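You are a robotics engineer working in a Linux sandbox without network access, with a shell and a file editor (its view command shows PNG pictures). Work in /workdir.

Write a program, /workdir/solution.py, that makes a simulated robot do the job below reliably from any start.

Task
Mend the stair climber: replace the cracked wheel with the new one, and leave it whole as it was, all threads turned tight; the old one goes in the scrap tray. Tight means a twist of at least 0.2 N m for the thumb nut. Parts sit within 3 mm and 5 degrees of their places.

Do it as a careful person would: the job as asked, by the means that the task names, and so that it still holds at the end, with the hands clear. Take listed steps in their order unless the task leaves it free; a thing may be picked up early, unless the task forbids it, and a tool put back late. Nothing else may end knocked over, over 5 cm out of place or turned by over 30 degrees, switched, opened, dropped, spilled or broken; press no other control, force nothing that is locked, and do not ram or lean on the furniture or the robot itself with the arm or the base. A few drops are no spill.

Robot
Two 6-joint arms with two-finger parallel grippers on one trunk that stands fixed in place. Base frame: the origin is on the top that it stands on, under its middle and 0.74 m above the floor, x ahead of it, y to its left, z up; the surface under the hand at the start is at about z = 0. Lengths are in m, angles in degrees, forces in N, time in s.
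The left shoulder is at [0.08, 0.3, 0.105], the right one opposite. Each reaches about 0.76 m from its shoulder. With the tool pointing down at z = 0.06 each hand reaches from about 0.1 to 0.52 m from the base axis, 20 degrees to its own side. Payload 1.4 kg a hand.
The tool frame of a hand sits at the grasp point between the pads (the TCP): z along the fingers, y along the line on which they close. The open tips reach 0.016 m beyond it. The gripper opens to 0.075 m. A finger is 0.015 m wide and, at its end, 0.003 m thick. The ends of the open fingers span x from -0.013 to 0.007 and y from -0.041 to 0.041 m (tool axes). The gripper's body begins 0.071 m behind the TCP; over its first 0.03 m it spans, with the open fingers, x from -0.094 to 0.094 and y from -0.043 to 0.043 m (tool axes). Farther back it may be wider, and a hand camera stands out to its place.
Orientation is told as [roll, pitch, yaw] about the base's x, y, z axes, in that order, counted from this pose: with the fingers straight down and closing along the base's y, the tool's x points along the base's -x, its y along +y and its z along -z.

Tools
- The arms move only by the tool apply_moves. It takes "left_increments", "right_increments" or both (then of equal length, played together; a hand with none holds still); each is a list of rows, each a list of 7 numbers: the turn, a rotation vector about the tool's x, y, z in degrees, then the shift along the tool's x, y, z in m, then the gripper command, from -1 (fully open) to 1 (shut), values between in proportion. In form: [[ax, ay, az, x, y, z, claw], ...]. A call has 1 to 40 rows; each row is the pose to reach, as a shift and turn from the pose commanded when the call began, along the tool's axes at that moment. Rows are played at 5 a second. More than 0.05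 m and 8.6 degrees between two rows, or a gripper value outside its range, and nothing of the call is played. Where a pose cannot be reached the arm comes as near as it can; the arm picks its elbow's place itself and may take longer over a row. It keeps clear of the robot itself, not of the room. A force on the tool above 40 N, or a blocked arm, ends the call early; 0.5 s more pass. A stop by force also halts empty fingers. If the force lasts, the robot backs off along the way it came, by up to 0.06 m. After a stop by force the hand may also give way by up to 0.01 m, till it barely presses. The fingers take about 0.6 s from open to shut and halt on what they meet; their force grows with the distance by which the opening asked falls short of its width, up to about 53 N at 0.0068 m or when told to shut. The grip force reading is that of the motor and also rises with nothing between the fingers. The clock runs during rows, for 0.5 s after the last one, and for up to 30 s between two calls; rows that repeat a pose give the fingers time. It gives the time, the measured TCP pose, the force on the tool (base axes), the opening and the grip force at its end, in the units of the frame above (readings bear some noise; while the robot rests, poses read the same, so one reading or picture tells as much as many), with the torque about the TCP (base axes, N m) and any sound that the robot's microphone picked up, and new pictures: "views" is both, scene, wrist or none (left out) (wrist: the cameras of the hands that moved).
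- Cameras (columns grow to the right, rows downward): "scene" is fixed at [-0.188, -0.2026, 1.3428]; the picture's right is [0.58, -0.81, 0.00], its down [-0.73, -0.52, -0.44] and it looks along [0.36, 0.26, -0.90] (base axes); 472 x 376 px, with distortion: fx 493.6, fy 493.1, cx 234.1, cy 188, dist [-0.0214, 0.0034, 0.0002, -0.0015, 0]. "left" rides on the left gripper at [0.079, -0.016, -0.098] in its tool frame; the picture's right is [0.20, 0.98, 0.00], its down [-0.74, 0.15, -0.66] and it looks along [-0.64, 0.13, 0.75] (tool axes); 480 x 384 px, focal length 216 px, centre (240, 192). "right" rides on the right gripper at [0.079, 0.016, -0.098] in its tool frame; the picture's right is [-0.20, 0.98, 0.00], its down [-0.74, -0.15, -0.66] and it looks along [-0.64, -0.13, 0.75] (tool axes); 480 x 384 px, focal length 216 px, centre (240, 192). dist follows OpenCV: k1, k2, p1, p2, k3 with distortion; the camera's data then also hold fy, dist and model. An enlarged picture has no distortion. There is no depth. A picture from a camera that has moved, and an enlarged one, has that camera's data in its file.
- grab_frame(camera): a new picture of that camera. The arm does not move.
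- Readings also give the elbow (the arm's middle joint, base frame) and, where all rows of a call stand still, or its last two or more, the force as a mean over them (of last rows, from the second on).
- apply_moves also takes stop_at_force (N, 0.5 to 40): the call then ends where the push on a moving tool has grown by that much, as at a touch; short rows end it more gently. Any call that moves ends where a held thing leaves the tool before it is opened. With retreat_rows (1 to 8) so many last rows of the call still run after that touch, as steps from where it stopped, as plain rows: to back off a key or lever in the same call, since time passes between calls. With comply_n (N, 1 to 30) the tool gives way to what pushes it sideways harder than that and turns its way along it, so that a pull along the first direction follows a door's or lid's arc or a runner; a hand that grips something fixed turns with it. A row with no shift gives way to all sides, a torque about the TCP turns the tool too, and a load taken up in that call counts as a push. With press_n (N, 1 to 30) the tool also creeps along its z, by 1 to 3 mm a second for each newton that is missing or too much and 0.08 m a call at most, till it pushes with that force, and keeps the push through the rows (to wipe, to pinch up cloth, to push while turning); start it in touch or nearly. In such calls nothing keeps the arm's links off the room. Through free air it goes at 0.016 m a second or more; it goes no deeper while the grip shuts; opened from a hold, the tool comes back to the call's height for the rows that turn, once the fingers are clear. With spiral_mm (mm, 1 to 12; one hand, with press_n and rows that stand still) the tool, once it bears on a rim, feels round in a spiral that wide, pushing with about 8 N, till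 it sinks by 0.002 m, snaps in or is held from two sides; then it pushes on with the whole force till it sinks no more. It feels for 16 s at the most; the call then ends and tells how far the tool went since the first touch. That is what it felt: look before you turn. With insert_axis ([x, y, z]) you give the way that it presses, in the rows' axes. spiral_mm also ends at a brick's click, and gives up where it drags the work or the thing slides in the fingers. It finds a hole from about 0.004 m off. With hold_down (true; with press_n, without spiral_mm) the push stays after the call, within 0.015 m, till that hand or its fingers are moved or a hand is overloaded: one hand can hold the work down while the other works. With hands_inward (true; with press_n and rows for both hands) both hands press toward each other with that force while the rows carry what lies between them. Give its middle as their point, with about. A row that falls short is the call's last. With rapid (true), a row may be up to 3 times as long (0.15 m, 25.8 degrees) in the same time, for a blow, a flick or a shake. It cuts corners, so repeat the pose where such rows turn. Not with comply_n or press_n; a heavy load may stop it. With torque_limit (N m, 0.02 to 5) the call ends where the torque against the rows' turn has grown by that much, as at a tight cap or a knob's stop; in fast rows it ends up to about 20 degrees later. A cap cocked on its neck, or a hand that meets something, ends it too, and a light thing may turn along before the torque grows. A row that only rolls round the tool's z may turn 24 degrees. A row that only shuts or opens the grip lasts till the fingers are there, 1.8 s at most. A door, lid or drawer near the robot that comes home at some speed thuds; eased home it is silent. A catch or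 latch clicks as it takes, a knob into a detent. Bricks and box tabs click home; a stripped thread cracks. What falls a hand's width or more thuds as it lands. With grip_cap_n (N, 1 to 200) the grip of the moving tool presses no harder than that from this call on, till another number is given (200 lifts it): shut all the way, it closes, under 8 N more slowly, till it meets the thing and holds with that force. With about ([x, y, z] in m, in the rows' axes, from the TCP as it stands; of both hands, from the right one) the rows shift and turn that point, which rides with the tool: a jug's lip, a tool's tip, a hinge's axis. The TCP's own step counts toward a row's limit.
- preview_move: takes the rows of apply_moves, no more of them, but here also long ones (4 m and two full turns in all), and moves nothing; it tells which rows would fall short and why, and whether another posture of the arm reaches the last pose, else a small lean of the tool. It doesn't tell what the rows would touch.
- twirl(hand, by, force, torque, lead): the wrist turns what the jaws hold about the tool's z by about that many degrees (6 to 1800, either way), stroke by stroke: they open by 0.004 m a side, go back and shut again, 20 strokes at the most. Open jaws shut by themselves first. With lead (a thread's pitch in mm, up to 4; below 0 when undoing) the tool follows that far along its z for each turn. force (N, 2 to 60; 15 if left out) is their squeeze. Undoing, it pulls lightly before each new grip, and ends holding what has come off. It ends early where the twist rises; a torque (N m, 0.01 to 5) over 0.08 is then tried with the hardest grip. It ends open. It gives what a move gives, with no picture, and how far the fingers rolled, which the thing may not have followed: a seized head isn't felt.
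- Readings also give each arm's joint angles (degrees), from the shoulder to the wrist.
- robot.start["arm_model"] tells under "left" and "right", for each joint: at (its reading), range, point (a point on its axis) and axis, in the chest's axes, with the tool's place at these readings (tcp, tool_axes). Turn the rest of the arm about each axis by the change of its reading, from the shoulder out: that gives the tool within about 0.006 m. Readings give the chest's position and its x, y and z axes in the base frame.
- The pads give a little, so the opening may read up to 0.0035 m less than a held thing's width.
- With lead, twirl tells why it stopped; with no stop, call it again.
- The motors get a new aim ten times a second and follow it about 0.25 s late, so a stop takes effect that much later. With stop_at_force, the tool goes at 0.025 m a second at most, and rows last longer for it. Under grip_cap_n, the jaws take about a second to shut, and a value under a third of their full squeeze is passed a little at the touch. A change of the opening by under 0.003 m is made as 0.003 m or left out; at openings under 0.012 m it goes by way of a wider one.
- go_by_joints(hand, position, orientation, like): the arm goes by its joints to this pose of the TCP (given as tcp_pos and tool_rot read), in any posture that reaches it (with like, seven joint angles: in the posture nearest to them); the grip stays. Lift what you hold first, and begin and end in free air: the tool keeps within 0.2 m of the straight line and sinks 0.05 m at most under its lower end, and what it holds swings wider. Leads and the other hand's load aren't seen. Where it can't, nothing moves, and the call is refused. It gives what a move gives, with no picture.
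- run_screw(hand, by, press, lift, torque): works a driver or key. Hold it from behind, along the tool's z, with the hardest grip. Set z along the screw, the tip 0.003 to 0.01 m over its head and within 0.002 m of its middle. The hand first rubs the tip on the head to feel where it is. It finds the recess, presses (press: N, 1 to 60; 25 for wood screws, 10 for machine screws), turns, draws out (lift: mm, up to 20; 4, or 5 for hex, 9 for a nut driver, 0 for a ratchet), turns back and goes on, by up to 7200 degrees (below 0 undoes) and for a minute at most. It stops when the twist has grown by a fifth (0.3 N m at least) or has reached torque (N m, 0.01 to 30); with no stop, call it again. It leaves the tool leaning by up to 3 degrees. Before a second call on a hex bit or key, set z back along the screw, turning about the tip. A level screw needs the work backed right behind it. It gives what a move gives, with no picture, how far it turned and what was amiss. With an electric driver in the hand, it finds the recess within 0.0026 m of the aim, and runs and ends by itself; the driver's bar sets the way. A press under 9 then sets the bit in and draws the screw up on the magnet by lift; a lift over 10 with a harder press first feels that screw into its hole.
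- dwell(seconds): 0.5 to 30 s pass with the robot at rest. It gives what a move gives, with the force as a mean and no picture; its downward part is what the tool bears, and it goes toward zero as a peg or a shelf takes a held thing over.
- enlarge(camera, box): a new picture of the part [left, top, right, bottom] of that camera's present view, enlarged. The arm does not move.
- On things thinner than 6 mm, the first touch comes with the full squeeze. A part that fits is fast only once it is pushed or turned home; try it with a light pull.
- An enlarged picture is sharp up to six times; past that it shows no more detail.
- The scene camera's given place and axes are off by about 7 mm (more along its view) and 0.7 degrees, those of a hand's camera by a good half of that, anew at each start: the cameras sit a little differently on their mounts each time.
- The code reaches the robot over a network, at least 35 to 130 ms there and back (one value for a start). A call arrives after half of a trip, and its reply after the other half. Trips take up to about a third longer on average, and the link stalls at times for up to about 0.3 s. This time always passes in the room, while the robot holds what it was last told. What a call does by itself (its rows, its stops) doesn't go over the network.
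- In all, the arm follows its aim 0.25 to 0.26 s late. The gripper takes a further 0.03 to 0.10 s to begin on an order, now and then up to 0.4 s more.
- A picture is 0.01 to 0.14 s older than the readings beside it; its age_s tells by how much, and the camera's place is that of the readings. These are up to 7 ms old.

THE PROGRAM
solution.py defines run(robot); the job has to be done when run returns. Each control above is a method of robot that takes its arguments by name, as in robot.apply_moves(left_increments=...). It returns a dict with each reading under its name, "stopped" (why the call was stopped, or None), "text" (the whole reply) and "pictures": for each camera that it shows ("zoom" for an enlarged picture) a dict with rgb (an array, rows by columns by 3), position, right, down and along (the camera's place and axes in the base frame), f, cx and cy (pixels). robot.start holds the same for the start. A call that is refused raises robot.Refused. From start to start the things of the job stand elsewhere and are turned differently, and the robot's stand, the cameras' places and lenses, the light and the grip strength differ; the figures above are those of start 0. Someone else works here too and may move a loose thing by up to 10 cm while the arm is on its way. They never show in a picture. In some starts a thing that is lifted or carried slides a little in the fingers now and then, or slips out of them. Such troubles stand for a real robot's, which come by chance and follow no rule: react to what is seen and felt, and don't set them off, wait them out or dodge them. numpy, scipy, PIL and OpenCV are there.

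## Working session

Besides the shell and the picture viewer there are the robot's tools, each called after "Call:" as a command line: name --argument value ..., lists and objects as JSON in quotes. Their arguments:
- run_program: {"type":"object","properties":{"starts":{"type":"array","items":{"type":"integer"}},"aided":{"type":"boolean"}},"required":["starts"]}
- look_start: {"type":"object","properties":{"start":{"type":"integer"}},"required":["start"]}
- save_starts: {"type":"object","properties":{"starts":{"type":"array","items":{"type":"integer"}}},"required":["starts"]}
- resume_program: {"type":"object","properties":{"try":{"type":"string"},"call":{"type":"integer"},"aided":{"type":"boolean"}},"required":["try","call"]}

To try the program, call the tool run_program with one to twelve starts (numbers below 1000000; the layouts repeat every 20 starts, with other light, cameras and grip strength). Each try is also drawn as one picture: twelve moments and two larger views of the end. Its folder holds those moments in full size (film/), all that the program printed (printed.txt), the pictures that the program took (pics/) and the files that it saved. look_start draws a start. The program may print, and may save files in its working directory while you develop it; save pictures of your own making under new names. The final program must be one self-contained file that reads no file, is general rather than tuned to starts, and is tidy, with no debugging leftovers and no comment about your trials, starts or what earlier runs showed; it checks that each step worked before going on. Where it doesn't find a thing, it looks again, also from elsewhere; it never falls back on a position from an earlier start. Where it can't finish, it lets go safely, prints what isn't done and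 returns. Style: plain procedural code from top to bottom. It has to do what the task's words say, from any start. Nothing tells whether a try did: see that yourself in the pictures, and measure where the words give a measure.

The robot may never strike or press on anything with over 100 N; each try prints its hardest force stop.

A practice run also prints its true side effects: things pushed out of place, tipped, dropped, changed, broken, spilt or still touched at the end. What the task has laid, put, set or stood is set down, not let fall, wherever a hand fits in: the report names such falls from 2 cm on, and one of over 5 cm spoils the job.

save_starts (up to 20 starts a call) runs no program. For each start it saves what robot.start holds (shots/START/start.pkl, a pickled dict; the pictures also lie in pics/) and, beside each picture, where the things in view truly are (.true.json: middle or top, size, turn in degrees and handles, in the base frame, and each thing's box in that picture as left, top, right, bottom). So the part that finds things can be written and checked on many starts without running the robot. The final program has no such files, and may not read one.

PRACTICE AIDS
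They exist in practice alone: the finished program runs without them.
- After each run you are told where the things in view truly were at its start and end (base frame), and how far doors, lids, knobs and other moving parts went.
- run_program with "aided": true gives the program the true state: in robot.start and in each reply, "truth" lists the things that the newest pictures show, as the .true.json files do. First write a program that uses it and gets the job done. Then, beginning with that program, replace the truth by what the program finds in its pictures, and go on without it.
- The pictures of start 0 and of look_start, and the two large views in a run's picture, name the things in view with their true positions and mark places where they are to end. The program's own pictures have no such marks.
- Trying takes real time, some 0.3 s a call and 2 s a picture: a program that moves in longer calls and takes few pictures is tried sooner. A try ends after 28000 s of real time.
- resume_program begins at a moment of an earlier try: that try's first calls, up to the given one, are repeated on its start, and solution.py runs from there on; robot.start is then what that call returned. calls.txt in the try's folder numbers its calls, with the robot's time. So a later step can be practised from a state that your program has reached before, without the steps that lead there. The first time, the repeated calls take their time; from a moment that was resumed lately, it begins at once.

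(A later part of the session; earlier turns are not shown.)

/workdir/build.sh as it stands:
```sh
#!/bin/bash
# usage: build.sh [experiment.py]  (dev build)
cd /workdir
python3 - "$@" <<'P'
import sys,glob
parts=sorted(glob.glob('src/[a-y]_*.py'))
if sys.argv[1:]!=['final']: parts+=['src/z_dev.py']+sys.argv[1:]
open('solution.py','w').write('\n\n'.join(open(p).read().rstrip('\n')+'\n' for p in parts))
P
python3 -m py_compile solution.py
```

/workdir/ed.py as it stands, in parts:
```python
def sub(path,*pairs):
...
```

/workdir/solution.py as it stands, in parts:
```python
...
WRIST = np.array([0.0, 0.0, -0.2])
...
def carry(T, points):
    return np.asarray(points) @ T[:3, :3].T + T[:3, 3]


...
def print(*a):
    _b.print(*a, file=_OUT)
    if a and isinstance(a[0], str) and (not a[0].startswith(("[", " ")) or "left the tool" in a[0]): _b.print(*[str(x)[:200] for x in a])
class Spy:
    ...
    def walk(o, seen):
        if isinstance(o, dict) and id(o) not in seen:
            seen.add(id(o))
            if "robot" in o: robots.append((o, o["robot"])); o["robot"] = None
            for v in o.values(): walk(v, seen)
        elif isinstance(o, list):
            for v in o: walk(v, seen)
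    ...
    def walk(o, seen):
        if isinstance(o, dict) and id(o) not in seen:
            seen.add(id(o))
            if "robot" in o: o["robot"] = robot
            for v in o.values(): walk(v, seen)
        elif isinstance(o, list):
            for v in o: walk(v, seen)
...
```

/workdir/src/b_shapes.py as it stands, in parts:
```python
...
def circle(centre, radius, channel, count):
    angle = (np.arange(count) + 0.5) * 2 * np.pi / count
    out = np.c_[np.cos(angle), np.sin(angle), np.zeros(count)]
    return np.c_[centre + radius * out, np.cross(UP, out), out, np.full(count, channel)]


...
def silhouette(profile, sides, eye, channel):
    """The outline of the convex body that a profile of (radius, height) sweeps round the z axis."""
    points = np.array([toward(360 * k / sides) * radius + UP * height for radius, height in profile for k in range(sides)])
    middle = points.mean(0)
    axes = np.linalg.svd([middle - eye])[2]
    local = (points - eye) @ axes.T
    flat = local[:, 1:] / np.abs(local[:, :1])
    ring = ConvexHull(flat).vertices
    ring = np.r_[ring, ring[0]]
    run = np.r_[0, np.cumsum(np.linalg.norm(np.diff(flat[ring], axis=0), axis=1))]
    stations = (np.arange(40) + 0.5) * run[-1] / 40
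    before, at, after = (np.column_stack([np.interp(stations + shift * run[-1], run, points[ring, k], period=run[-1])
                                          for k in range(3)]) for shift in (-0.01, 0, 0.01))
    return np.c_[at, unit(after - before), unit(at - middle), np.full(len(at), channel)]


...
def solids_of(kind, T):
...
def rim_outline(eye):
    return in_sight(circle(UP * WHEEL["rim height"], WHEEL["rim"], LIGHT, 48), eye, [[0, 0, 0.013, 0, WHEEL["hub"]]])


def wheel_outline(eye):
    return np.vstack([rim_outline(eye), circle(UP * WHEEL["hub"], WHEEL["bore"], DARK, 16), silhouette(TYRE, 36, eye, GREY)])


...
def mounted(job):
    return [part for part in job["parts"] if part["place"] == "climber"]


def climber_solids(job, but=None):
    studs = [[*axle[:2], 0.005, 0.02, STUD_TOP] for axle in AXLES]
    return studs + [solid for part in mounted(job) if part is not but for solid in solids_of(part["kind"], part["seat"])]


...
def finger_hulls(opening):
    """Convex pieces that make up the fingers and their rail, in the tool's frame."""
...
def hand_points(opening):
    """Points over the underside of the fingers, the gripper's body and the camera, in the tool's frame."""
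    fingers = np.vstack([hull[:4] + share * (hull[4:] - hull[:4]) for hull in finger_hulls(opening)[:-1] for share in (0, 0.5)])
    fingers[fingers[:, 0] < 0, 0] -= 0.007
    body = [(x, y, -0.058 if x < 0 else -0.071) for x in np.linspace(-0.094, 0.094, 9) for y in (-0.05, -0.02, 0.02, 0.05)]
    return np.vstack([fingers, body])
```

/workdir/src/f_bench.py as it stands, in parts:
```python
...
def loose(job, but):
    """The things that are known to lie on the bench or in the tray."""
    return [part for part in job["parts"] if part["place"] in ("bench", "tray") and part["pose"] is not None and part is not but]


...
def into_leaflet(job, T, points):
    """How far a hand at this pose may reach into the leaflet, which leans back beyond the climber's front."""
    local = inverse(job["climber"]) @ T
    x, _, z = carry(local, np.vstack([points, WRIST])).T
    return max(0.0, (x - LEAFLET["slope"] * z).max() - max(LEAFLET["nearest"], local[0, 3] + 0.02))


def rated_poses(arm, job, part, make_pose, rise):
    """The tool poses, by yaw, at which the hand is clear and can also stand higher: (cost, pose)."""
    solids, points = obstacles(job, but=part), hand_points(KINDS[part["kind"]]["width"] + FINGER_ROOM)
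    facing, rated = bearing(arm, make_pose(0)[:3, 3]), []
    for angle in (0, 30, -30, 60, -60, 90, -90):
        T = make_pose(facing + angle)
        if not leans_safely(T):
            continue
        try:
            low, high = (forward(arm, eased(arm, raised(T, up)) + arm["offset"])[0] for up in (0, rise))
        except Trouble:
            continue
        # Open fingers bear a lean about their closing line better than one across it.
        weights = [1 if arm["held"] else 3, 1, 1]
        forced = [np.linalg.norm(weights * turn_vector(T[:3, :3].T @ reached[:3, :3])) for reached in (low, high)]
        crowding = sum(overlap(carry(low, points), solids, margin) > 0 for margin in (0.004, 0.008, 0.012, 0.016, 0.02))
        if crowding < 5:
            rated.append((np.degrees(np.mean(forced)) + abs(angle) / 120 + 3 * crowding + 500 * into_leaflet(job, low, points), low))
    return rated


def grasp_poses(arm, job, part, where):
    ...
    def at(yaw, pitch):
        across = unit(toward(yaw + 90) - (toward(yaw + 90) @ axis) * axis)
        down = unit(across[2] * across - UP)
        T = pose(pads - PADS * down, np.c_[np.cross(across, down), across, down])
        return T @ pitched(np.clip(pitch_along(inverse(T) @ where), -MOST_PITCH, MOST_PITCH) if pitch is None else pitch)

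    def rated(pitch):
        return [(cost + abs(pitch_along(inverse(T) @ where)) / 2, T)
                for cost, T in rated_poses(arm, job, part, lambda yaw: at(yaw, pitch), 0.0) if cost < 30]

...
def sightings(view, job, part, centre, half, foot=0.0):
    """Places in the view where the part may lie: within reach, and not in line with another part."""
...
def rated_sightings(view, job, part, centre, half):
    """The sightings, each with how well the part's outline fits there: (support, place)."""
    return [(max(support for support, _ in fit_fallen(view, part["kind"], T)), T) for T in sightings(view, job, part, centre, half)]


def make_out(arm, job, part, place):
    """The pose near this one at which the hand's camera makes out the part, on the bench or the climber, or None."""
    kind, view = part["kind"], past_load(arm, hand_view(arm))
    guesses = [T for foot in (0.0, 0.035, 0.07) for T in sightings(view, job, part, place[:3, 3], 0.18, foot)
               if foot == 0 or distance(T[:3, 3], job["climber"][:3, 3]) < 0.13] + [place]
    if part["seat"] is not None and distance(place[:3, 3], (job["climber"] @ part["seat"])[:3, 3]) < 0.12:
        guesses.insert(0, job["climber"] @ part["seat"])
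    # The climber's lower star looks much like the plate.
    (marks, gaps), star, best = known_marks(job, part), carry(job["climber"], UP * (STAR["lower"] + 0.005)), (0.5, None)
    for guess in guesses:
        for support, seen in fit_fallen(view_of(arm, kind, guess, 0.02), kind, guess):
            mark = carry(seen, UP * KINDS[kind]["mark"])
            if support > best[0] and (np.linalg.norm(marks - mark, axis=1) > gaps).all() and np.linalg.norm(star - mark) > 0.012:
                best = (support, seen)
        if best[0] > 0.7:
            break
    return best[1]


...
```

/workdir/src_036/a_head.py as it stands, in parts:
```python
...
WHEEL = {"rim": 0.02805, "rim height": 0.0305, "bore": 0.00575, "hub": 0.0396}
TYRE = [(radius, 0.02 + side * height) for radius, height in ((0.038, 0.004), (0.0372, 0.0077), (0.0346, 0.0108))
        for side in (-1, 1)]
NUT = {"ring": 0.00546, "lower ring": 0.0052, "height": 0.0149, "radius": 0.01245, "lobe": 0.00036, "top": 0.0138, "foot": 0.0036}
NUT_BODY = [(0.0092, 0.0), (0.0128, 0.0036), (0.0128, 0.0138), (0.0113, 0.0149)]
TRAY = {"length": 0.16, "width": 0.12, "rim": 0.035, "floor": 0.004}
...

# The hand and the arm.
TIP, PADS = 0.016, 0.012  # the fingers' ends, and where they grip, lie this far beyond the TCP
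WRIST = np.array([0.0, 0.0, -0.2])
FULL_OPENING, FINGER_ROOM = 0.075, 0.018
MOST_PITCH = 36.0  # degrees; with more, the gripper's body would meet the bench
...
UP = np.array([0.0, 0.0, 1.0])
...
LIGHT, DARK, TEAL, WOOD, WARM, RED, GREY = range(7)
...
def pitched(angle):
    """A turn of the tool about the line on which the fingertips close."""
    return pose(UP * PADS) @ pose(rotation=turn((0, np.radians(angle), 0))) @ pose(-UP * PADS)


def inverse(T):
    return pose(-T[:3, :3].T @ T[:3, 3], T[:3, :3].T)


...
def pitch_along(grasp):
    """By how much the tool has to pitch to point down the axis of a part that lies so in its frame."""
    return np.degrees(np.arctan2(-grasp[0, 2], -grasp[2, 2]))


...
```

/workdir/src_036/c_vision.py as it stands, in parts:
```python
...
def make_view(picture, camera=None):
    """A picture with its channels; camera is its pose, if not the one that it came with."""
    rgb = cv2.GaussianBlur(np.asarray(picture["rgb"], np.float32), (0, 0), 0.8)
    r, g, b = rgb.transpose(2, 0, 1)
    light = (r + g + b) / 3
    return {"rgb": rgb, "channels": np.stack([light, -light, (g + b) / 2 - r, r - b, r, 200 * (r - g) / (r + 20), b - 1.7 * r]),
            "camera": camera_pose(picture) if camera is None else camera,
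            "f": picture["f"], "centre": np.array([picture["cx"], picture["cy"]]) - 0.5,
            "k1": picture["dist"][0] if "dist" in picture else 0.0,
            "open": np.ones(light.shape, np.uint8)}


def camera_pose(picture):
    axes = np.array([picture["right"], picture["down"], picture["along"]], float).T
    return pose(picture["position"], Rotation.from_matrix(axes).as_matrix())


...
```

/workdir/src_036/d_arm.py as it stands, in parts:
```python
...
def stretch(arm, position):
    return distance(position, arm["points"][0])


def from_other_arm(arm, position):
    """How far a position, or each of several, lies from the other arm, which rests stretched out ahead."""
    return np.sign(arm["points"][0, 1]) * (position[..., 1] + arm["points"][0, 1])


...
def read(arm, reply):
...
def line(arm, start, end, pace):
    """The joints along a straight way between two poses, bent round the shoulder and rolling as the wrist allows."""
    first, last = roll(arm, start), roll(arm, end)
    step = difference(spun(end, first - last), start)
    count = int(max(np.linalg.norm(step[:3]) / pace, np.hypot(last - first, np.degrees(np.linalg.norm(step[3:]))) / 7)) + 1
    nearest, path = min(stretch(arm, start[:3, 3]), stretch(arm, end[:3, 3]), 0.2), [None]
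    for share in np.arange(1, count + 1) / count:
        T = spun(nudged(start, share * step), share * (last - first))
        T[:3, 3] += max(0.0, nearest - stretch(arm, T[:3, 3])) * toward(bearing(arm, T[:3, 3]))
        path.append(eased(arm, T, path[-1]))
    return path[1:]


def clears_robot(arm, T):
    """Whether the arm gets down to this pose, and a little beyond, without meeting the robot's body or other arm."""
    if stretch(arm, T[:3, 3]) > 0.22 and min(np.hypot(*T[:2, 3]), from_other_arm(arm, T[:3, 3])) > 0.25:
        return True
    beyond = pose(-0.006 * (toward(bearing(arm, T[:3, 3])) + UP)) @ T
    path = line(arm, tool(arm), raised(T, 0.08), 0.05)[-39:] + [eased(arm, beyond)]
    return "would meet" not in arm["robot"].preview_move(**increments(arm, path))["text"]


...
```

```bash
cd /workdir && cat src/z_dev.py exp/full.py exp/drop.py exp/x.py ed.py; ls runs | tail -20
```

```text
# ================================================================ development only
import time as _time, pickle as _pickle, os as _os
np.set_printoptions(precision=2, suppress=True, linewidth=200)
_N = [0]
_LOG = []
_T0 = _time.time()
_TRUTH = [None]
import builtins as _b
_OUT = open("log.txt", "w", buffering=1)
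def print(*a):
    _b.print(*a, file=_OUT)
    if a and isinstance(a[0], str) and (not a[0].startswith(("[", " ")) or "left the tool" in a[0]): _b.print(*[str(x)[:200] for x in a])
class Spy:
    def __init__(s, robot):
        s._r = robot; s.start = robot.start; s.Refused = robot.Refused; _pickle.dump(dict(robot.start), open("start.pkl", "wb"))
    def __getattr__(s, name):
        def call(**k):
            r = getattr(s._r, name)(**k)
            _N[0] += 1
            if r.get("truth"): _TRUTH[0] = r["truth"]
            _LOG.append((name, k, {a: b for a, b in r.items() if a != "pictures"}))
            if r.get("stopped") or name in ("twirl",) or "reach" in r["text"] or "sound" in r["text"] or name == "preview_move":
                print("   [%d %s] %s" % (_N[0], name, " | ".join(l for l in r["text"].split("\n") if not l.startswith(("left_", "right_", "chest", "time_s")))[:600]))
            return r
        return call
def say(*a): print("[%d t%.0f]" % (_N[0], _time.time() - _T0), *a)
def show(arm, tag=""):
    r, s = arm["reply"], arm["side"]; T = tool(arm)
    say(tag, "tool", T[:3, 3] * 1000, "yaw %.1f lean %.1f" % (heading(T), lean(T, -UP)), "w %.1f" % (arm["opening"] * 1000), "F", r[s + "_force"], "M", r[s + "_moment"], "g", r[s + "_grasp_force"], "aim-q", arm["aim"] - arm["q"], "t", r["time_s"])
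def truth(name):
    return [(t["centre"], t["yaw"], t["tilt"]) for t in (_TRUTH[0] or []) if t["name"] == name and "centre" in t]
_best_fit = best_fit
_K = [0]
_FITS = []
_JOB = [None]
def best_fit(view, shape, guess, spread, span, enough):
    T, support = _best_fit(view, shape, guess, spread, span, enough)
    views = [view]
    d = difference(T, guess)
    say("      fit %.2f" % support, d[:3] * 1000, np.degrees(d[3:]))
    _FITS.append((_N[0], {k: v for k, v in view.items() if k not in ("rgb", "channels", "open")}, np.packbits(view["open"]), getattr(shape, "__name__", ""), T, support, [(p["name"], p["place"], p["seated"]) for p in _JOB[0]["parts"]] if _JOB[0] else None))
    im = np.clip(views[0]["rgb"], 0, 255).astype(np.uint8)[..., ::-1].copy()
    im[views[0]["open"] == 0] = im[views[0]["open"] == 0] // 2 + np.array([60, 0, 60], np.uint8)
    im = cv2.resize(im, None, fx=2, fy=2, interpolation=cv2.INTER_CUBIC)
    for p in trace(views[0], shape, T)[1]:
        cv2.circle(im, tuple(np.round((p * 2 + 0.5) * 8).astype(int).tolist()), 8, (0, 0, 255), -1, cv2.LINE_AA, 3)
    _K[0] += 1
    cv2.imwrite("fit_%03d_%d.jpg" % (_N[0], _K[0]), im, [cv2.IMWRITE_JPEG_QUALITY, 85])
    return T, support
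_make_out = make_out
def make_out(arm, job, part, place):
    r = _make_out(arm, job, part, place)
    say("  make_out", part["name"], None if r is None else "%s lean %.0f" % (carry(r, UP * KINDS[part["kind"]]["height"] / 2) * 1000, lean(r)), moved())
    return r
_fit_fallen = fit_fallen
def fit_fallen(view, kind, guess):
    out = list(_fit_fallen(view, kind, guess))
    s, T = max(out, key=lambda f: f[0])
    say("      fallen", guess[:3, 3] * 1000, "best %.2f" % s, T[:3, 3] * 1000, "lean %.0f" % lean(T), "all", " ".join("%.0f:%.2f" % (lean(t), q) for q, t in sorted(out, key=lambda f: -f[0])[:6]), "level %.2f" % out[0][0])
    _FITS.append((_N[0], {k: v for k, v in view.items() if k not in ("rgb", "channels", "open")}, np.packbits(view["open"]), "fallen " + kind, (guess, T), s, None))
    return out
def dump(): _pickle.dump(_LOG, open("log.pkl", "wb")); _pickle.dump(_FITS, open("fits.pkl", "wb"))
def checkpoint(tag, **state):
    """Call right after a move; resume at the printed call."""
    import copy
    def strip(o):
        if isinstance(o, dict): return {k: strip(v) for k, v in o.items() if k not in ("robot",)}
        return o
    robots = []
    def walk(o, seen):
        if isinstance(o, dict) and id(o) not in seen:
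            seen.add(id(o))
            if "robot" in o: robots.append((o, o["robot"])); o["robot"] = None
            for v in o.values(): walk(v, seen)
        elif isinstance(o, list):
            for v in o: walk(v, seen)
    walk(state, set())
    _pickle.dump((_N[0], state), open("ck_%s.pkl" % tag, "wb"))
    for o, r in robots: o["robot"] = r
    say("CHECKPOINT", tag, "call", _N[0])
def restore(path, robot):
    n, state = _pickle.load(open(path, "rb")); _N[0] = n
    def walk(o, seen):
        if isinstance(o, dict) and id(o) not in seen:
            seen.add(id(o))
            if "robot" in o: o["robot"] = robot
            for v in o.values(): walk(v, seen)
        elif isinstance(o, list):
            for v in o: walk(v, seen)
    walk(state, set())
    return state
def _wrap(name):
    f = globals()[name]
    def g(*a, **k):
        arm = a[0] if a and isinstance(a[0], dict) and "side" in a[0] else None
        tag = name + " " + " ".join(x["name"] for x in a if isinstance(x, dict) and "name" in x)
        if name in _BEFORE: say(">>", tag)
        r = f(*a, **k)
        if name in _AFTER and arm is not None:
            extra = "" if r is None or isinstance(r, np.ndarray) and r.ndim == 2 else str(np.round(r * 1000, 2) if isinstance(r, float) else r)
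            if name == "see_grasp": extra += " g %s tilt %s" % (arm["grasp"][:3, 3] * 1000, np.degrees(np.arcsin(arm["grasp"][:2, 2])))
            if name == "align": extra += " off %s" % arm["offset"]
            T = tool(arm); rep = arm["reply"]; sd = arm["side"]
            say(" ", tag, extra, "| tcp", T[:3, 3] * 1000, "yaw %.1f lean %.1f w %.1f" % (heading(T), lean(T, -UP), arm["opening"] * 1000), "F", rep[sd + "_force"], "Mz", rep[sd + "_moment"][2], moved() if name in _TRUE else "")
        return r
    globals()[name] = g
_PREV = {}
def moved():
    out = []
    now = {(t["name"], tuple(t["centre"]), t["yaw"], t["tilt"]) for t in (_TRUTH[0] or []) if "centre" in t and t["name"] not in ("leaflet", "stock carton")}
    if not _PREV: _PREV.update({k: 1 for k in now}); return ""
    for k in now:
        if k not in _PREV: out.append(k); _PREV[k] = 1
    return "TRUE %s" % out if out else ""
_BEFORE = {"take", "park", "undo", "put_on", "start_thread", "line_up", "set_down", "search", "tighten", "scrap", "change_arms", "retire", "stand_down"}
_AFTER = {"travel", "align", "see", "see_grasp", "straddle", "close_on", "lower", "let_go", "settle", "spot_is_bare", "swing", "nut_height", "line_up", "wring", "tighten", "in_reach_"}
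_TRUE = {"see", "see_grasp", "lower", "let_go", "swing", "line_up", "travel"}
for _n in _BEFORE | _AFTER:
    if _n in globals(): _wrap(_n)
_run, _make_job = run, make_job
def make_job(robot):
    _JOB[0] = _make_job(robot); return _JOB[0]
_with_part = with_part
def with_part(arm, job, part, step):
    if _LOG[-1][0] == "apply_moves": checkpoint("%d" % _N[0], job=job, arm=arm)
    return _with_part(arm, job, part, step)
def run(robot):
    try: _run(Spy(robot))
    finally: dump()
# practice only: open the fingers in mid-carry to exercise the recovery
_DROP = {"rows": None, "left": 3, "rng": None}
_P = {"nut": 0.22, "plate": 0.35, "wheel": 0.4}
_hold0 = hold
def hold(arm, part):
    rng = _DROP["rng"]
    first = not part.get("dropped") == part["place"] and not _DROP.get("last") is part
    _DROP["rows"] = int(rng.integers(10, 45)) if first and _DROP["left"] and rng.random() < _P[part["kind"]] else None
    if first: _DROP["last"] = None
    return _hold0(arm, part)
class Dropper(Spy):
    def apply_moves(s, **k):
        arm = next((a for a in _JOB[0]["arms"] if a["held"]), None) if _JOB[0] else None
        call = Spy.__getattr__(s, "apply_moves")
        if arm is None or _DROP["rows"] is None: return call(**k)
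        key = arm["side"] + "_increments"; rows = k[key]
        if _DROP["rows"] >= len(rows) or rows[-1][6] < 0.9:
            _DROP["rows"] -= len(rows); _DROP["rows"] = max(_DROP["rows"], 0); return call(**k)
        n = _DROP["rows"]; claw = 1 - 2 * (KINDS[arm["held"]["kind"]]["width"] + 0.012) / FULL_OPENING
        rows = [list(r) for r in rows[:min(n + 3, 40)]]
        for r in rows[n:]: r[6] = claw
        call(**dict(k, **{key: rows}))
        r = call(**{key: [[0, 0, 0, 0, 0, 0, claw]] * 3})
        r = call(**{key: [[0, 0, 0, 0, 0, 0, 1.0]] * 5})
        _DROP["rows"] = None; _DROP["left"] -= 1; _DROP["last"] = arm["held"]
        say("INJECTED DROP", arm["held"]["name"], r[arm["side"] + "_tcp_pos"], r[arm["side"] + "_width"])
        r = dict(r); r["stopped"] = "drop" if r[arm["side"] + "_width"] < 0.012 else None
        if not r["stopped"]: r["text"] += " out of reach"
        read(arm, r); arm["aim"] = arm["q"]
        return r
_run, _make_job = run, make_job
def make_job(robot):
    _JOB[0] = _make_job(robot); return _JOB[0]
_with_part = with_part
def with_part(arm, job, part, step):
    if _LOG[-1][0] == "apply_moves": checkpoint("%d" % _N[0], job=job, arm=arm)
    _DROP["last"] = None
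    return _with_part(arm, job, part, step)
_search0 = search
def search(arm, job, part):
    if _LOG[-1][0] == "apply_moves": checkpoint("s%d" % _N[0], job=job, arm=arm, part=part)
    return _search0(arm, job, part)
def run(robot):
    _DROP["rng"] = np.random.default_rng(int(abs(np.sum(robot.start["left_tcp_pos"]) * 1e4 + np.sum(robot.start["pictures"]["scene"]["position"]) * 1e6)))
    try: _run(Dropper(robot))
    finally: dump()
CKS = ["036_start161/ck_s98", "036_start175/ck_s101", "036_start167/ck_s121", "036_start113/ck_s193"]
def run(robot):
    robot = Spy(robot)
    def gap(c):
        arm = _pickle.load(open("/workdir/runs/%s.pkl" % c, "rb"))[1]["arm"]; k = arm["side"] + "_tcp_pos"
        return np.linalg.norm(np.subtract(arm["reply"][k], robot.start[k]))
    st = restore("/workdir/runs/%s.pkl" % min(CKS, key=gap), robot); job, arm, part = st["job"], st["arm"], st["part"]; _JOB[0] = job
    read(arm, robot.start); arm["aim"] = arm["q"]; assert arm["opening"] < 0.01
    try:
        if part["kind"] == "nut":
            with_part(arm, job, part, lambda: (straighten(arm, job, ASKEW), park(arm, job, [arm])))
        else:
            with_part(arm, job, part, lambda: scrap(arm, job))
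        print("done", part["place"], lean(part["pose"]), [t for t in truth("thumb nut")])
    except Trouble as t: print("Stopped:", t)
    finally:
        dump()
def sub(path,*pairs):
    s=open(path).read()
    for a,b in pairs:
        if isinstance(a,tuple):
            i=s.index(a[0]); j=s.index(a[1],i) if a[1] else len(s); s=s[:i]+b+s[j:]
        else:
            assert s.count(a)==1,(path,a,s.count(a)); s=s.replace(a,b)
    open(path,'w').write(s)
033_start178
034_start160
034_start163
034_start173
034_start193
035_start160
036_start113
036_start161
036_start164
036_start167
036_start168
036_start171
036_start172
036_start175
036_start179
036_start183
037_start161
038_start175
039_start167
040_start113
```

```bash
cd /workdir && grep -v "fit \|fallen" runs/038_start175/log.txt | cut -c1-210 | sed -n '1,75p'
```

```text
[101 t310] >> take nut
[101 t310] >> search nut
[102 t312]   travel   | tcp [ 302.76 -144.55  152.17] yaw 32.6 lean 1.4 w 0.0 F [0.3, 0.8, -1.3] Mz 0.02 
[103 t313]   align  True off [ 0.17  0.44 -0.9  -2.54  0.12 -0.25] | tcp [ 303.38 -142.66  152.45] yaw 32.9 lean 1.4 w 0.0 F [0.3, 0.8, -1.3] Mz 0.02 
[106 t318]   make_out nut [199.28 -80.09   9.19] lean 179 
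[107 t319]   see nut True | tcp [ 303.38 -142.66  152.45] yaw 32.9 lean 1.4 w 0.0 F [0.3, 0.8, -1.3] Mz 0.02 
[108 t319]   see new wheel False | tcp [ 303.38 -142.66  152.45] yaw 32.9 lean 1.4 w 0.0 F [0.3, 0.8, -1.3] Mz 0.02 
   [109 preview_move] every row is in reach
[110 t324]   travel   | tcp [ 198.19 -104.4    46.06] yaw 88.1 lean 27.9 w 42.1 F [-0.1, 0.4, 1.4] Mz -0.01 
[111 t325]   see nut True | tcp [ 198.19 -104.4    46.06] yaw 88.1 lean 27.9 w 42.1 F [-0.1, 0.4, 1.4] Mz -0.01 
[113 t328]   settle   | tcp [201.46 -89.91  44.09] yaw 88.6 lean 28.1 w 42.1 F [0.5, -1.6, 1.6] Mz 0.01 
[114 t329]   see nut True | tcp [201.46 -89.91  44.09] yaw 88.6 lean 28.1 w 42.1 F [0.5, -1.6, 1.6] Mz 0.01 
[116 t331]   see nut True | tcp [200.12 -77.35  21.15] yaw 88.6 lean 28.2 w 42.1 F [1.3, -0.6, 0.9] Mz 0.04 
[116 t331]   straddle nut True | tcp [200.12 -77.35  21.15] yaw 88.6 lean 28.2 w 42.1 F [1.3, -0.6, 0.9] Mz 0.04 
[117 t332]   close_on nut True | tcp [199.67 -77.4   20.75] yaw 88.5 lean 28.0 w 24.8 F [1.9, -0.8, 5.4] Mz 0.04 
[119 t335]   see_grasp  True g [-4.61  0.28  5.8 ] tilt [28.34 -0.35] | tcp [200.3  -76.84  35.02] yaw 88.6 lean 28.3 w 24.8 F [-0.3, -0.6, -2.3] Mz 0.0 TRUE [('thumb nut', (0.187, -0.076, 0.021), -62.0, 180)]
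[119 t335] >> park 
[120 t343]   travel   | tcp [ 304.86 -256.41   68.4 ] yaw 10.3 lean 22.1 w 24.8 F [-3.6, -1.8, -0.7] Mz 0.07 TRUE [('thumb nut', (0.288, -0.257, 0.055), -130.0, 131)]
[121 t344]   spot_is_bare  True | tcp [ 304.86 -256.41   68.4 ] yaw 10.3 lean 22.1 w 24.8 F [-3.6, -1.8, -0.7] Mz 0.07 
[121 t344] >> set_down 
[122 t344]   see_grasp  True g [-4.52  0.26  5.7 ] tilt [28.41 -0.32] | tcp [ 304.86 -256.41   68.4 ] yaw 10.3 lean 22.1 w 24.8 F [-3.6, -1.8, -0.7] Mz 0.07 
[123 t347]   travel   | tcp [ 306.08 -254.54   33.26] yaw 10.1 lean 29.8 w 24.8 F [-3.7, -1.1, 0.3] Mz -0.01 TRUE [('thumb nut', (0.288, -0.256, 0.021), -125.0, 123)]
[124 t350]   lower  13.82 | tcp [ 307.37 -254.65   26.51] yaw 9.2 lean 33.0 w 24.8 F [-0.4, -0.3, 7.6] Mz 0.0 TRUE [('thumb nut', (0.288, -0.255, 0.015), -123.0, 120)]
[126 t352]   let_go   | tcp [ 307.16 -254.03   27.21] yaw 9.3 lean 33.0 w 42.9 F [-2.1, -1.4, -0.4] Mz -0.02 TRUE [('thumb nut', (0.275, -0.255, 0.008), -154.0, 180)]
[127 t353] >> take nut
[127 t353] >> search nut
[128 t355]   travel   | tcp [ 306.69 -250.56  149.45] yaw 10.8 lean 0.3 w 42.9 F [3.8, 0.8, 2.0] Mz -0.04 
[130 t357]   make_out nut [ 288.78 -256.48    8.69] lean 179 
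[131 t358]   see scrap tray True | tcp [ 306.69 -250.56  149.45] yaw 10.8 lean 0.3 w 42.9 F [3.8, 0.8, 2.0] Mz -0.04 
   [132 apply_moves] right hand out of reach, approached as far as the arm can: row 11 (row 11: the arm would meet the robot's body; short by 0.006 m and 0.0 degrees) | right joints allow a turn about the tool'
[132 t361]   travel   | tcp [ 260.69 -261.06  118.72] yaw 10.8 lean 36.2 w 42.9 F [1.8, 0.4, 2.0] Mz -0.04 
[133 t362]   see nut True | tcp [ 260.69 -261.06  118.72] yaw 10.8 lean 36.2 w 42.9 F [1.8, 0.4, 2.0] Mz -0.04 
   [134 apply_moves] right hand out of reach, approached as far as the arm can: row 1 (row 1: the arm would meet the robot's body; short by 0.037 m and 1.0 degrees) | right joints allow a turn about the tool's 
   [135 apply_moves] right hand out of reach, approached as far as the arm can: row 1 (row 1: the arm would meet the robot's body; short by 0.035 m and 1.0 degrees) | right joints allow a turn about the tool's 
[135 t364]   settle   | tcp [ 261.86 -261.09  119.21] yaw 10.8 lean 36.6 w 42.9 F [0.3, 1.3, 1.2] Mz -0.06 
[136 t365]   see nut True | tcp [ 261.86 -261.09  119.21] yaw 10.8 lean 36.6 w 42.9 F [0.3, 1.3, 1.2] Mz -0.06 
   [137 apply_moves] right hand out of reach, approached as far as the arm can: row 1 (row 1: the arm would meet the robot's body; short by 0.037 m and 1.0 degrees) | right joints allow a turn about the tool's 
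   [138 apply_moves] right hand out of reach, approached as far as the arm can: row 1 (row 1: the arm would meet the robot's body; short by 0.035 m and 1.0 degrees) | right joints allow a turn about the tool's 
[138 t366]   settle   | tcp [ 261.77 -261.08  118.98] yaw 10.8 lean 36.5 w 42.9 F [1.4, 0.4, 1.8] Mz -0.01 
[139 t367]   see nut True | tcp [ 261.77 -261.08  118.98] yaw 10.8 lean 36.5 w 42.9 F [1.4, 0.4, 1.8] Mz -0.01 
   [140 apply_moves] right hand out of reach, approached as far as the arm can: row 1 (row 1: the arm would meet the robot's body; short by 0.037 m and 1.0 degrees) | right joints allow a turn about the tool's 
   [141 apply_moves] right hand out of reach, approached as far as the arm can: row 1 (row 1: the arm would meet the robot's body; short by 0.036 m and 1.0 degrees) | right joints allow a turn about the tool's 
[141 t369]   settle   | tcp [ 261.67 -261.08  118.78] yaw 10.8 lean 36.5 w 42.9 F [1.3, 1.0, 2.2] Mz -0.03 
[142 t370]   see nut True | tcp [ 261.67 -261.08  118.78] yaw 10.8 lean 36.5 w 42.9 F [1.3, 1.0, 2.2] Mz -0.03 
   [143 apply_moves] right hand out of reach, approached as far as the arm can: row 1 (row 1: the arm would meet the robot's body; short by 0.037 m and 1.0 degrees) | right joints allow a turn about the tool's 
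   [144 apply_moves] right hand out of reach, approached as far as the arm can: row 1 (row 1: the arm would meet the robot's body; short by 0.036 m and 1.0 degrees) | right joints allow a turn about the tool's 
[144 t371]   settle   | tcp [ 261.47 -261.08  118.69] yaw 10.8 lean 36.5 w 42.9 F [1.4, 1.8, 1.7] Mz -0.03 
[145 t372]   see nut True | tcp [ 261.47 -261.08  118.69] yaw 10.8 lean 36.5 w 42.9 F [1.4, 1.8, 1.7] Mz -0.03 
   [146 apply_moves] right hand out of reach, approached as far as the arm can: row 1 (row 1: the arm would meet the robot's body; short by 0.037 m and 1.0 degrees) | right joints allow a turn about the tool's 
   [147 apply_moves] right hand out of reach, approached as far as the arm can: row 1 (row 1: the arm would meet the robot's body; short by 0.036 m and 1.0 degrees) | right joints allow a turn about the tool's 
[147 t374]   settle   | tcp [ 261.37 -261.19  118.49] yaw 10.8 lean 36.5 w 42.9 F [0.8, 1.4, 1.7] Mz -0.02 
[148 t375]   see nut True | tcp [ 261.37 -261.19  118.49] yaw 10.8 lean 36.5 w 42.9 F [0.8, 1.4, 1.7] Mz -0.02 
   [149 apply_moves] right hand out of reach, approached as far as the arm can: row 1 (row 1: the arm would meet the robot's body; short by 0.036 m and 1.0 degrees) | right joints allow a turn about the tool's 
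   [150 apply_moves] right hand out of reach, approached as far as the arm can: row 1 (row 1: the arm would meet the robot's body; short by 0.035 m and 1.0 degrees) | right joints allow a turn about the tool's 
[150 t377]   settle   | tcp [ 261.27 -261.18  118.39] yaw 10.8 lean 36.5 w 42.9 F [1.7, 1.1, 2.2] Mz -0.06 
[151 t378]   see nut True | tcp [ 261.27 -261.18  118.39] yaw 10.8 lean 36.5 w 42.9 F [1.7, 1.1, 2.2] Mz -0.06 
[151 t378]   straddle nut False | tcp [ 261.27 -261.18  118.39] yaw 10.8 lean 36.5 w 42.9 F [1.7, 1.1, 2.2] Mz -0.06 
   [152 apply_moves] right hand out of reach, approached as far as the arm can: row 3 (row 3: the arm would meet the robot's body; short by 0.008 m and 1.0 degrees) | right joints allow a turn about the tool's 
[152 t380]   travel   | tcp [ 261.49 -261.21  115.59] yaw 11.6 lean 35.6 w 42.9 F [0.6, 0.1, 2.1] Mz -0.02 
[153 t381]   see nut True | tcp [ 261.49 -261.21  115.59] yaw 11.6 lean 35.6 w 42.9 F [0.6, 0.1, 2.1] Mz -0.02 
   [154 apply_moves] right hand out of reach, approached as far as the arm can: row 1 (row 1: the arm would meet the robot's body; short by 0.035 m and 0.0 degrees) | right joints allow a turn about the tool's 
   [155 apply_moves] right hand out of reach, approached as far as the arm can: row 1 (row 1: the arm would meet the robot's body; short by 0.034 m and 0.0 degrees) | right joints allow a turn about the tool's 
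[155 t384]   settle   | tcp [ 261.58 -261.22  115.61] yaw 11.6 lean 35.7 w 42.9 F [0.4, 0.0, 1.3] Mz -0.03 
[156 t385]   see nut True | tcp [ 261.58 -261.22  115.61] yaw 11.6 lean 35.7 w 42.9 F [0.4, 0.0, 1.3] Mz -0.03 
   [157 apply_moves] right hand out of reach, approached as far as the arm can: row 1 (row 1: the arm would meet the robot's body; short by 0.029 m and 1.0 degrees) | right joints allow a turn about the tool's 
   [158 apply_moves] right hand out of reach, approached as far as the arm can: row 1 (row 1: the arm would meet the robot's body; short by 0.031 m and 1.0 degrees) | right joints allow a turn about the tool's 
[158 t386]   settle   | tcp [ 261.6  -261.21  115.49] yaw 11.6 lean 35.6 w 42.9 F [0.4, 0.2, 1.6] Mz -0.01 
[159 t387]   see nut True | tcp [ 261.6  -261.21  115.49] yaw 11.6 lean 35.6 w 42.9 F [0.4, 0.2, 1.6] Mz -0.01 
   [160 apply_moves] right hand out of reach, approached as far as the arm can: row 1 (row 1: the arm would meet the robot's body; short by 0.035 m and 0.0 degrees) | right joints allow a turn about the tool's 
   [161 apply_moves] right hand out of reach, approached as far as the arm can: row 1 (row 1: the arm would meet the robot's body; short by 0.034 m and 0.0 degrees) | right joints allow a turn about the tool's 
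[161 t389]   settle   | tcp [ 261.6  -261.21  115.39] yaw 11.6 lean 35.6 w 42.9 F [1.5, -0.7, -0.1] Mz 0.03 
[162 t390]   see nut True | tcp [ 261.6  -261.21  115.39] yaw 11.6 lean 35.6 w 42.9 F [1.5, -0.7, -0.1] Mz 0.03 
   [163 apply_moves] right hand out of reach, approached as far as the arm can: row 1 (row 1: the arm would meet the robot's body; short by 0.034 m and 0.0 degrees) | right joints allow a turn about the tool's 
   [164 apply_moves] right hand out of reach, approached as far as the arm can: row 1 (row 1: the arm would meet the robot's body; short by 0.035 m and 0.0 degrees) | right joints allow a turn about the tool's 
[164 t392]   settle   | tcp [ 261.5  -261.21  115.29] yaw 11.6 lean 35.6 w 42.9 F [0.5, -0.5, 1.6] Mz 0.0 
```

```bash
cd /workdir && python3 - <<'P'
from ed import sub
sub('src/d_arm.py',
('''    if stretch(arm, T[:3, 3]) > 0.22 and min(np.hypot(*T[:2, 3]), from_other_arm(arm, T[:3, 3])) > 0.25:
        return True
''','''    if all(stretch(arm, point) > 0.22 and min(np.hypot(*point[:2]), from_other_arm(arm, point)) > 0.25
           for point in (T[:3, 3], carry(T, WRIST))):
        return True
'''))
P
./build.sh final && python3 - <<'P'
import ast,re
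s=open('/workdir/solution.py').read()
t=ast.parse(s)
names=[n.name for n in t.body if isinstance(n,(ast.FunctionDef,ast.ClassDef))]
for n in t.body:
    if isinstance(n,ast.Assign):
        for tg in n.targets:
            names+=[x.id for x in ast.walk(tg) if isinstance(x,ast.Name)]
for n in names:
    c=len(re.findall(r'\b'+n+r'\b',s))
    if c<2: print('unused',n)
import collections
print([k for k,v in collections.Counter(names).items() if v>1])
L=[len(l) for l in s.split('\n')]
print(len(L),[sum(l>k for l in L) for k in (100,110,120,125,130)], max(L))
for i,l in enumerate(s.split('\n')):
    if len(l)>120: print(i+1,len(l),l[:60])
P
python3 -m pyflakes solution.py 2>&1 | head; cat exp/full.py | wc -l
```

```text
[]
1819 [145, 71, 15, 7, 2] 133
26 130 NUT = {"ring": 0.00546, "lower ring": 0.0052, "height": 0.01
33 122 KINDS = {"nut": {"radius": 0.014, "height": 0.015, "width": 
35 123          "wheel": {"radius": 0.038, "height": 0.040, "width"
172 123     points = np.array([toward(360 * k / sides) * radius + UP
251 125     return np.vstack([rim_outline(eye), circle(UP * WHEEL["h
292 121     return studs + [solid for part in mounted(job) if part i
355 128     fingers = np.vstack([hull[:4] + share * (hull[4:] - hull
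357 123     body = [(x, y, -0.058 if x < 0 else -0.071) for x in np.
368 128     return {"rgb": rgb, "channels": np.stack([light, -light,
787 123     count = int(max(np.linalg.norm(step[:3]) / pace, np.hypo
1009 129     return [part for part in job["parts"] if part["place"] i
1091 133             rated.append((np.degrees(np.mean(forced)) + abs(
1103 121         return T @ pitched(np.clip(pitch_along(inverse(T) @ 
1205 132     return [(max(support for support, _ in fit_fallen(view, 
1220 129             if support > best[0] and (np.linalg.norm(marks -
python3.13: No module named pyflakes
10
```

```bash
cd /workdir && python3 - <<'P'
from ed import sub
sub('src/a_head.py',
('''NUT = {"ring": 0.00546, "lower ring": 0.0052, "height": 0.0149, "radius": 0.01245, "lobe": 0.00036, "top": 0.0138, "foot": 0.0036}''',
'''NUT = {"ring": 0.00546, "lower ring": 0.0052, "height": 0.0149, "radius": 0.01245, "lobe": 0.00036,
       "top": 0.0138, "foot": 0.0036}'''),
(('KINDS = {"nut"','\n\n# The hand and the arm'),
'''KINDS = {
    "nut": {"radius": 0.014, "height": 0.015, "width": 0.0245, "grip": 0.020, "mark": 0.010, "tilts": (25, 90, 180)},
    "plate": {"radius": 0.068, "height": 0.027, "width": 0.029, "grip": 0.025, "mark": 0.005, "tilts": (18, 36)},
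    "wheel": {"radius": 0.038, "height": 0.040, "width": 0.023, "grip": 0.0475, "mark": 0.036, "tilts": (25, 50, 80)},
    "tray": {"radius": 0.1, "height": 0.035, "mark": 0.025, "tilts": ()}}'''))
sub('src/b_shapes.py',
('''UP * height for radius, height in profile for k in range(sides)])''','''UP * height
                       for radius, height in profile for k in range(sides)])'''),
('''    return np.vstack([rim_outline(eye), circle(UP * WHEEL["hub"], WHEEL["bore"], DARK, 16), silhouette(TYRE, 36, eye, GREY)])''',
'''    bore = circle(UP * WHEEL["hub"], WHEEL["bore"], DARK, 16)
    return np.vstack([rim_outline(eye), bore, silhouette(TYRE, 36, eye, GREY)])'''),
('''    return studs + [solid for part in mounted(job) if part is not but for solid in solids_of(part["kind"], part["seat"])]''',
'''    return studs + [solid for part in mounted(job) if part is not but
                    for solid in solids_of(part["kind"], part["seat"])]'''),
('''hull[:4]) for hull in finger_hulls(opening)[:-1] for share in (0, 0.5)])''','''hull[:4])
                         for hull in finger_hulls(opening)[:-1] for share in (0, 0.5)])'''),
('''else -0.071) for x in np.linspace''','''else -0.071)
            for x in np.linspace'''))
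sub('src/c_vision.py',
('''    return {"rgb": rgb, "channels": np.stack([light, -light, (g + b) / 2 - r, r - b, r, 200 * (r - g) / (r + 20), b - 1.7 * r]),
            "camera": camera_pose(picture) if camera is None else camera,''',
'''    channels = np.stack([light, -light, (g + b) / 2 - r, r - b, r, 200 * (r - g) / (r + 20), b - 1.7 * r])
    return {"rgb": rgb, "channels": channels, "camera": camera_pose(picture) if camera is None else camera,'''))
sub('src/d_arm.py',
('''    count = int(max(np.linalg.norm(step[:3]) / pace, np.hypot(last - first, np.degrees(np.linalg.norm(step[3:]))) / 7)) + 1
''','''    angle = np.hypot(last - first, np.degrees(np.linalg.norm(step[3:])))
    count = int(max(np.linalg.norm(step[:3]) / pace, angle / 7)) + 1
'''))
sub('src/f_bench.py',
('''    return [part for part in job["parts"] if part["place"] in ("bench", "tray") and part["pose"] is not None and part is not but]''',
'''    return [part for part in job["parts"]
            if part["place"] in ("bench", "tray") and part["pose"] is not None and part is not but]'''),
('''            rated.append((np.degrees(np.mean(forced)) + abs(angle) / 120 + 3 * crowding + 500 * into_leaflet(job, low, points), low))
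''','''            cost = np.degrees(np.mean(forced)) + abs(angle) / 120 + 3 * crowding + 500 * into_leaflet(job, low, points)
            rated.append((cost, low))
'''),
('''        return T @ pitched(np.clip(pitch_along(inverse(T) @ where), -MOST_PITCH, MOST_PITCH) if pitch is None else pitch)
''','''        if pitch is None:
            pitch = np.clip(pitch_along(inverse(T) @ where), -MOST_PITCH, MOST_PITCH)
        return T @ pitched(pitch)
'''),
('''part["kind"], T)), T) for T in sightings(view, job, part, centre, half)]''','''part["kind"], T)), T)
            for T in sightings(view, job, part, centre, half)]'''),
('''            if support > best[0] and (np.linalg.norm(marks - mark, axis=1) > gaps).all() and np.linalg.norm(star - mark) > 0.012:
''','''            apart = (np.linalg.norm(marks - mark, axis=1) > gaps).all() and np.linalg.norm(star - mark) > 0.012
            if apart and support > best[0]:
'''))
P
./build.sh final; awk 'length>120' solution.py; grep -v "fit \|fallen" runs/039_start167/log.txt | cut -c1-200 | head -30; ls runs/039_start167 | head -40
```

```text
[121 t245] >> take nut
[121 t245] >> search nut
[122 t246]   travel   | tcp [ 250.4  -216.92  145.87] yaw 22.2 lean 0.7 w 0.0 F [-2.1, -0.9, -2.3] Mz -0.02 
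[124 t248]   make_out nut [ 253.12 -195.69    9.33] lean 0 
[125 t249]   see new wheel True | tcp [ 250.4  -216.92  145.87] yaw 22.2 lean 0.7 w 0.0 F [-2.1, -0.9, -2.3] Mz -0.02 
   [126 preview_move] every row is in reach
[127 t253]   travel   | tcp [ 244.35 -216.85   40.77] yaw 88.5 lean 26.9 w 42.2 F [0.7, 0.1, 2.0] Mz -0.03 
[128 t254]   see nut False | tcp [ 244.35 -216.85   40.77] yaw 88.5 lean 26.9 w 42.2 F [0.7, 0.1, 2.0] Mz -0.03 
[130 t260]   travel   | tcp [ 322.84 -173.51  149.51] yaw 25.8 lean 0.7 w 42.2 F [-3.9, -1.3, -2.0] Mz 0.01 
[131 t260]   align  True off [ 0.16 -1.3   1.77  1.78 -0.13 -0.24] | tcp [ 316.67 -175.37  151.2 ] yaw 25.9 lean 1.0 w 42.2 F [-3.9, -1.3, -2.0] Mz 0.01 
[133 t262]   make_out nut [ 247.04 -193.52   12.71] lean 179 
[134 t263]   see new wheel True | tcp [ 316.67 -175.37  151.2 ] yaw 25.9 lean 1.0 w 42.2 F [-3.9, -1.3, -2.0] Mz 0.01 
   [135 preview_move] every row is in reach
[136 t267]   travel   | tcp [ 245.68 -221.89   45.62] yaw 90.1 lean 34.9 w 42.2 F [0.3, -0.2, 1.1] Mz -0.02 
[137 t268]   see nut False | tcp [ 245.68 -221.89   45.62] yaw 90.1 lean 34.9 w 42.2 F [0.3, -0.2, 1.1] Mz -0.02 
[139 t274]   travel   | tcp [ 283.57 -123.03  151.85] yaw 38.3 lean 0.2 w 42.2 F [-3.5, -2.8, -2.5] Mz -0.02 
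[140 t275]   align  True off [-0.14 -0.23  0.64  2.   -0.03 -0.23] | tcp [ 287.9  -121.87  151.14] yaw 38.0 lean 0.2 w 42.2 F [-3.5, -2.8, -2.5] Mz -0.02 
[143 t278]   make_out nut [ 246.63 -192.64   13.99] lean 178 
[144 t279]   see new wheel True | tcp [ 287.9  -121.87  151.14] yaw 38.0 lean 0.2 w 42.2 F [-3.5, -2.8, -2.5] Mz -0.02 
   [145 preview_move] every row is in reach
[146 t283]   travel   | tcp [ 246.44 -219.96   48.81] yaw 88.8 lean 35.8 w 42.2 F [-1.0, 0.3, 1.9] Mz -0.02 
[147 t284]   see nut False | tcp [ 246.44 -219.96   48.81] yaw 88.8 lean 35.8 w 42.2 F [-1.0, 0.3, 1.9] Mz -0.02 
Stopped: the nut can't be found within reach
calls.txt
film
film.png
fit_125_1.jpg
fit_128_2.jpg
fit_128_3.jpg
fit_131_4.jpg
fit_134_5.jpg
fit_137_6.jpg
fit_137_7.jpg
fit_140_8.jpg
fit_144_9.jpg
fit_147_10.jpg
fit_147_11.jpg
fits.pkl
log.pkl
log.txt
pics
printed.txt
solution.py
start.pkl
```

View /workdir/runs/039_start167/fit_128_2.jpg

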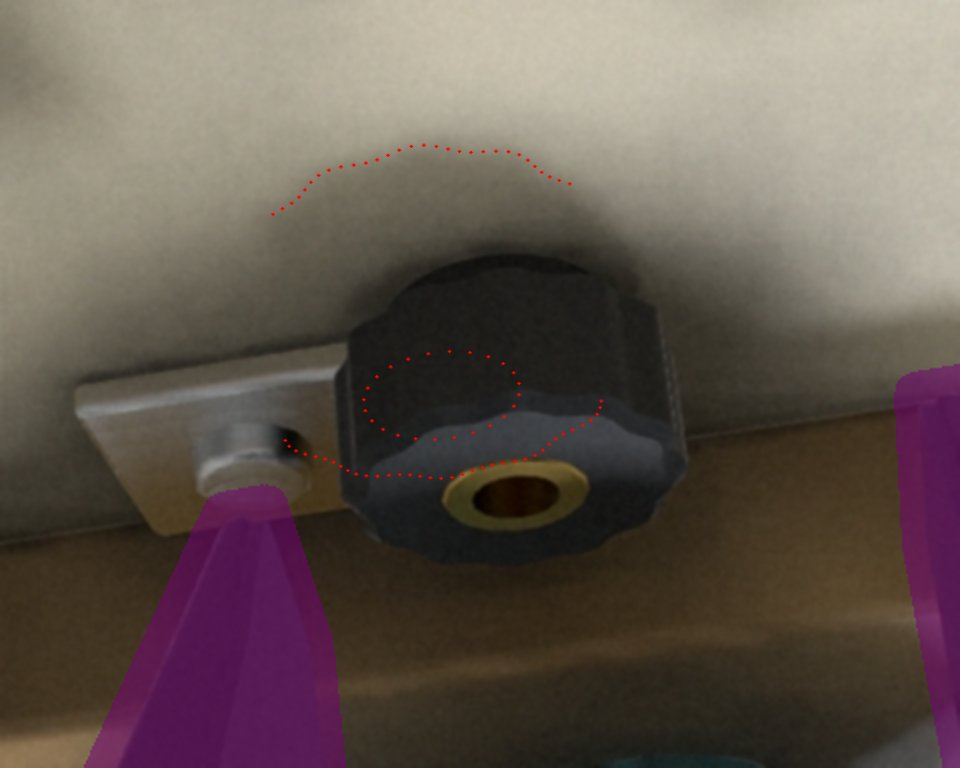

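```bash
cd /workdir && grep -n "" runs/039_start167/log.txt | sed -n 1,22p | cut -c1-220; ls runs/039_start167/pics | head -30
```

```text
1:[121 t245] >> take nut
2:[121 t245] >> search nut
3:[122 t246]   travel   | tcp [ 250.4  -216.92  145.87] yaw 22.2 lean 0.7 w 0.0 F [-2.1, -0.9, -2.3] Mz -0.02 
4:[124 t248]       fallen [ 253.87 -195.6     0.  ] best 0.91 [ 253.08 -195.71    1.83] lean 0 all 0:0.91 1:0.86 0:0.85 0:0.85 1:0.84 0:0.84 level 0.91
5:[124 t248]   make_out nut [ 253.12 -195.69    9.33] lean 0 
6:[125 t249]       fit 0.88 [-1.17 -3.03  1.05] [-0.31  0.68 -0.  ]
7:[125 t249]   see new wheel True | tcp [ 250.4  -216.92  145.87] yaw 22.2 lean 0.7 w 0.0 F [-2.1, -0.9, -2.3] Mz -0.02 
8:   [126 preview_move] every row is in reach
9:[127 t253]   travel   | tcp [ 244.35 -216.85   40.77] yaw 88.5 lean 26.9 w 42.2 F [0.7, 0.1, 2.0] Mz -0.03 
10:[128 t253]       fit 0.28 [  0.35 -12.99  -3.73] [0.75 0.12 0.6 ]
11:[128 t254]       fit 0.30 [ 0.63 -1.68  3.85] [-1.26 -0.04 -1.48]
12:[128 t254]   see nut False | tcp [ 244.35 -216.85   40.77] yaw 88.5 lean 26.9 w 42.2 F [0.7, 0.1, 2.0] Mz -0.03 
13:[129 t255]       fallen [ 295.97 -240.9     0.  ] best 0.47 [ 316.35 -242.53   16.16] lean 92 all 92:0.47 88:0.28 89:0.27 93:0.26 32:0.23 32:0.23 level 0.12
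14:[129 t255]       fallen [ 255.32 -134.85    0.  ] best 0.62 [ 254.36 -139.37    9.29] lean 87 all 87:0.62 92:0.60 88:0.60 92:0.53 0:0.38 31:0.36 level 0.38
15:[129 t256]       fallen [ 381.32 -268.85    0.  ] best 0.42 [ 381.83 -256.61    0.48] lean 87 all 87:0.42 94:0.24 95:0.15 87:0.15 85:0.13 91:0.12 level 0.11
16:[129 t256]       fallen [ 385.32 -124.85    0.  ] best 0.22 [ 369.59 -121.7     8.59] lean 93 all 93:0.22 0:0.17 26:0.12 180:0.12 180:0.12 180:0.12 level 0.17
17:[130 t260]   travel   | tcp [ 322.84 -173.51  149.51] yaw 25.8 lean 0.7 w 42.2 F [-3.9, -1.3, -2.0] Mz 0.01 
18:[131 t260]       fit 0.87 [ 5.11  0.12 -2.37] [-0.68  0.45 -0.09]
19:[131 t260]   align  True off [ 0.16 -1.3   1.77  1.78 -0.13 -0.24] | tcp [ 316.67 -175.37  151.2 ] yaw 25.9 lean 1.0 w 42.2 F [-3.9, -1.3, -2.0] Mz 0.01 
20:[133 t262]       fallen [ 245.77 -193.3     0.  ] best 0.79 [ 247.02 -193.63   20.21] lean 179 all 179:0.79 179:0.79 179:0.79 179:0.79 179:0.79 179:0.79 level 0.67
21:[133 t262]   make_out nut [ 247.04 -193.52   12.71] lean 179 
22:[134 t263]       fit 0.88 [-6.8   1.72  0.42] [ 0.62 -0.72 -0.  ]
151_zoom.json
151_zoom.png
152_zoom.json
152_zoom.png
153_zoom.json
153_zoom.png
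156_zoom.json
156_zoom.png
157_zoom.json
157_zoom.png
160_zoom.json
160_zoom.png
161_zoom.json
161_zoom.png
162_zoom.json
162_zoom.png
163_zoom.json
163_zoom.png
167_zoom.json
167_zoom.png
168_zoom.json
168_zoom.png
170_zoom.json
170_zoom.png
171_zoom.json
171_zoom.png
172_zoom.json
172_zoom.png
173_zoom.json
173_zoom.png
```

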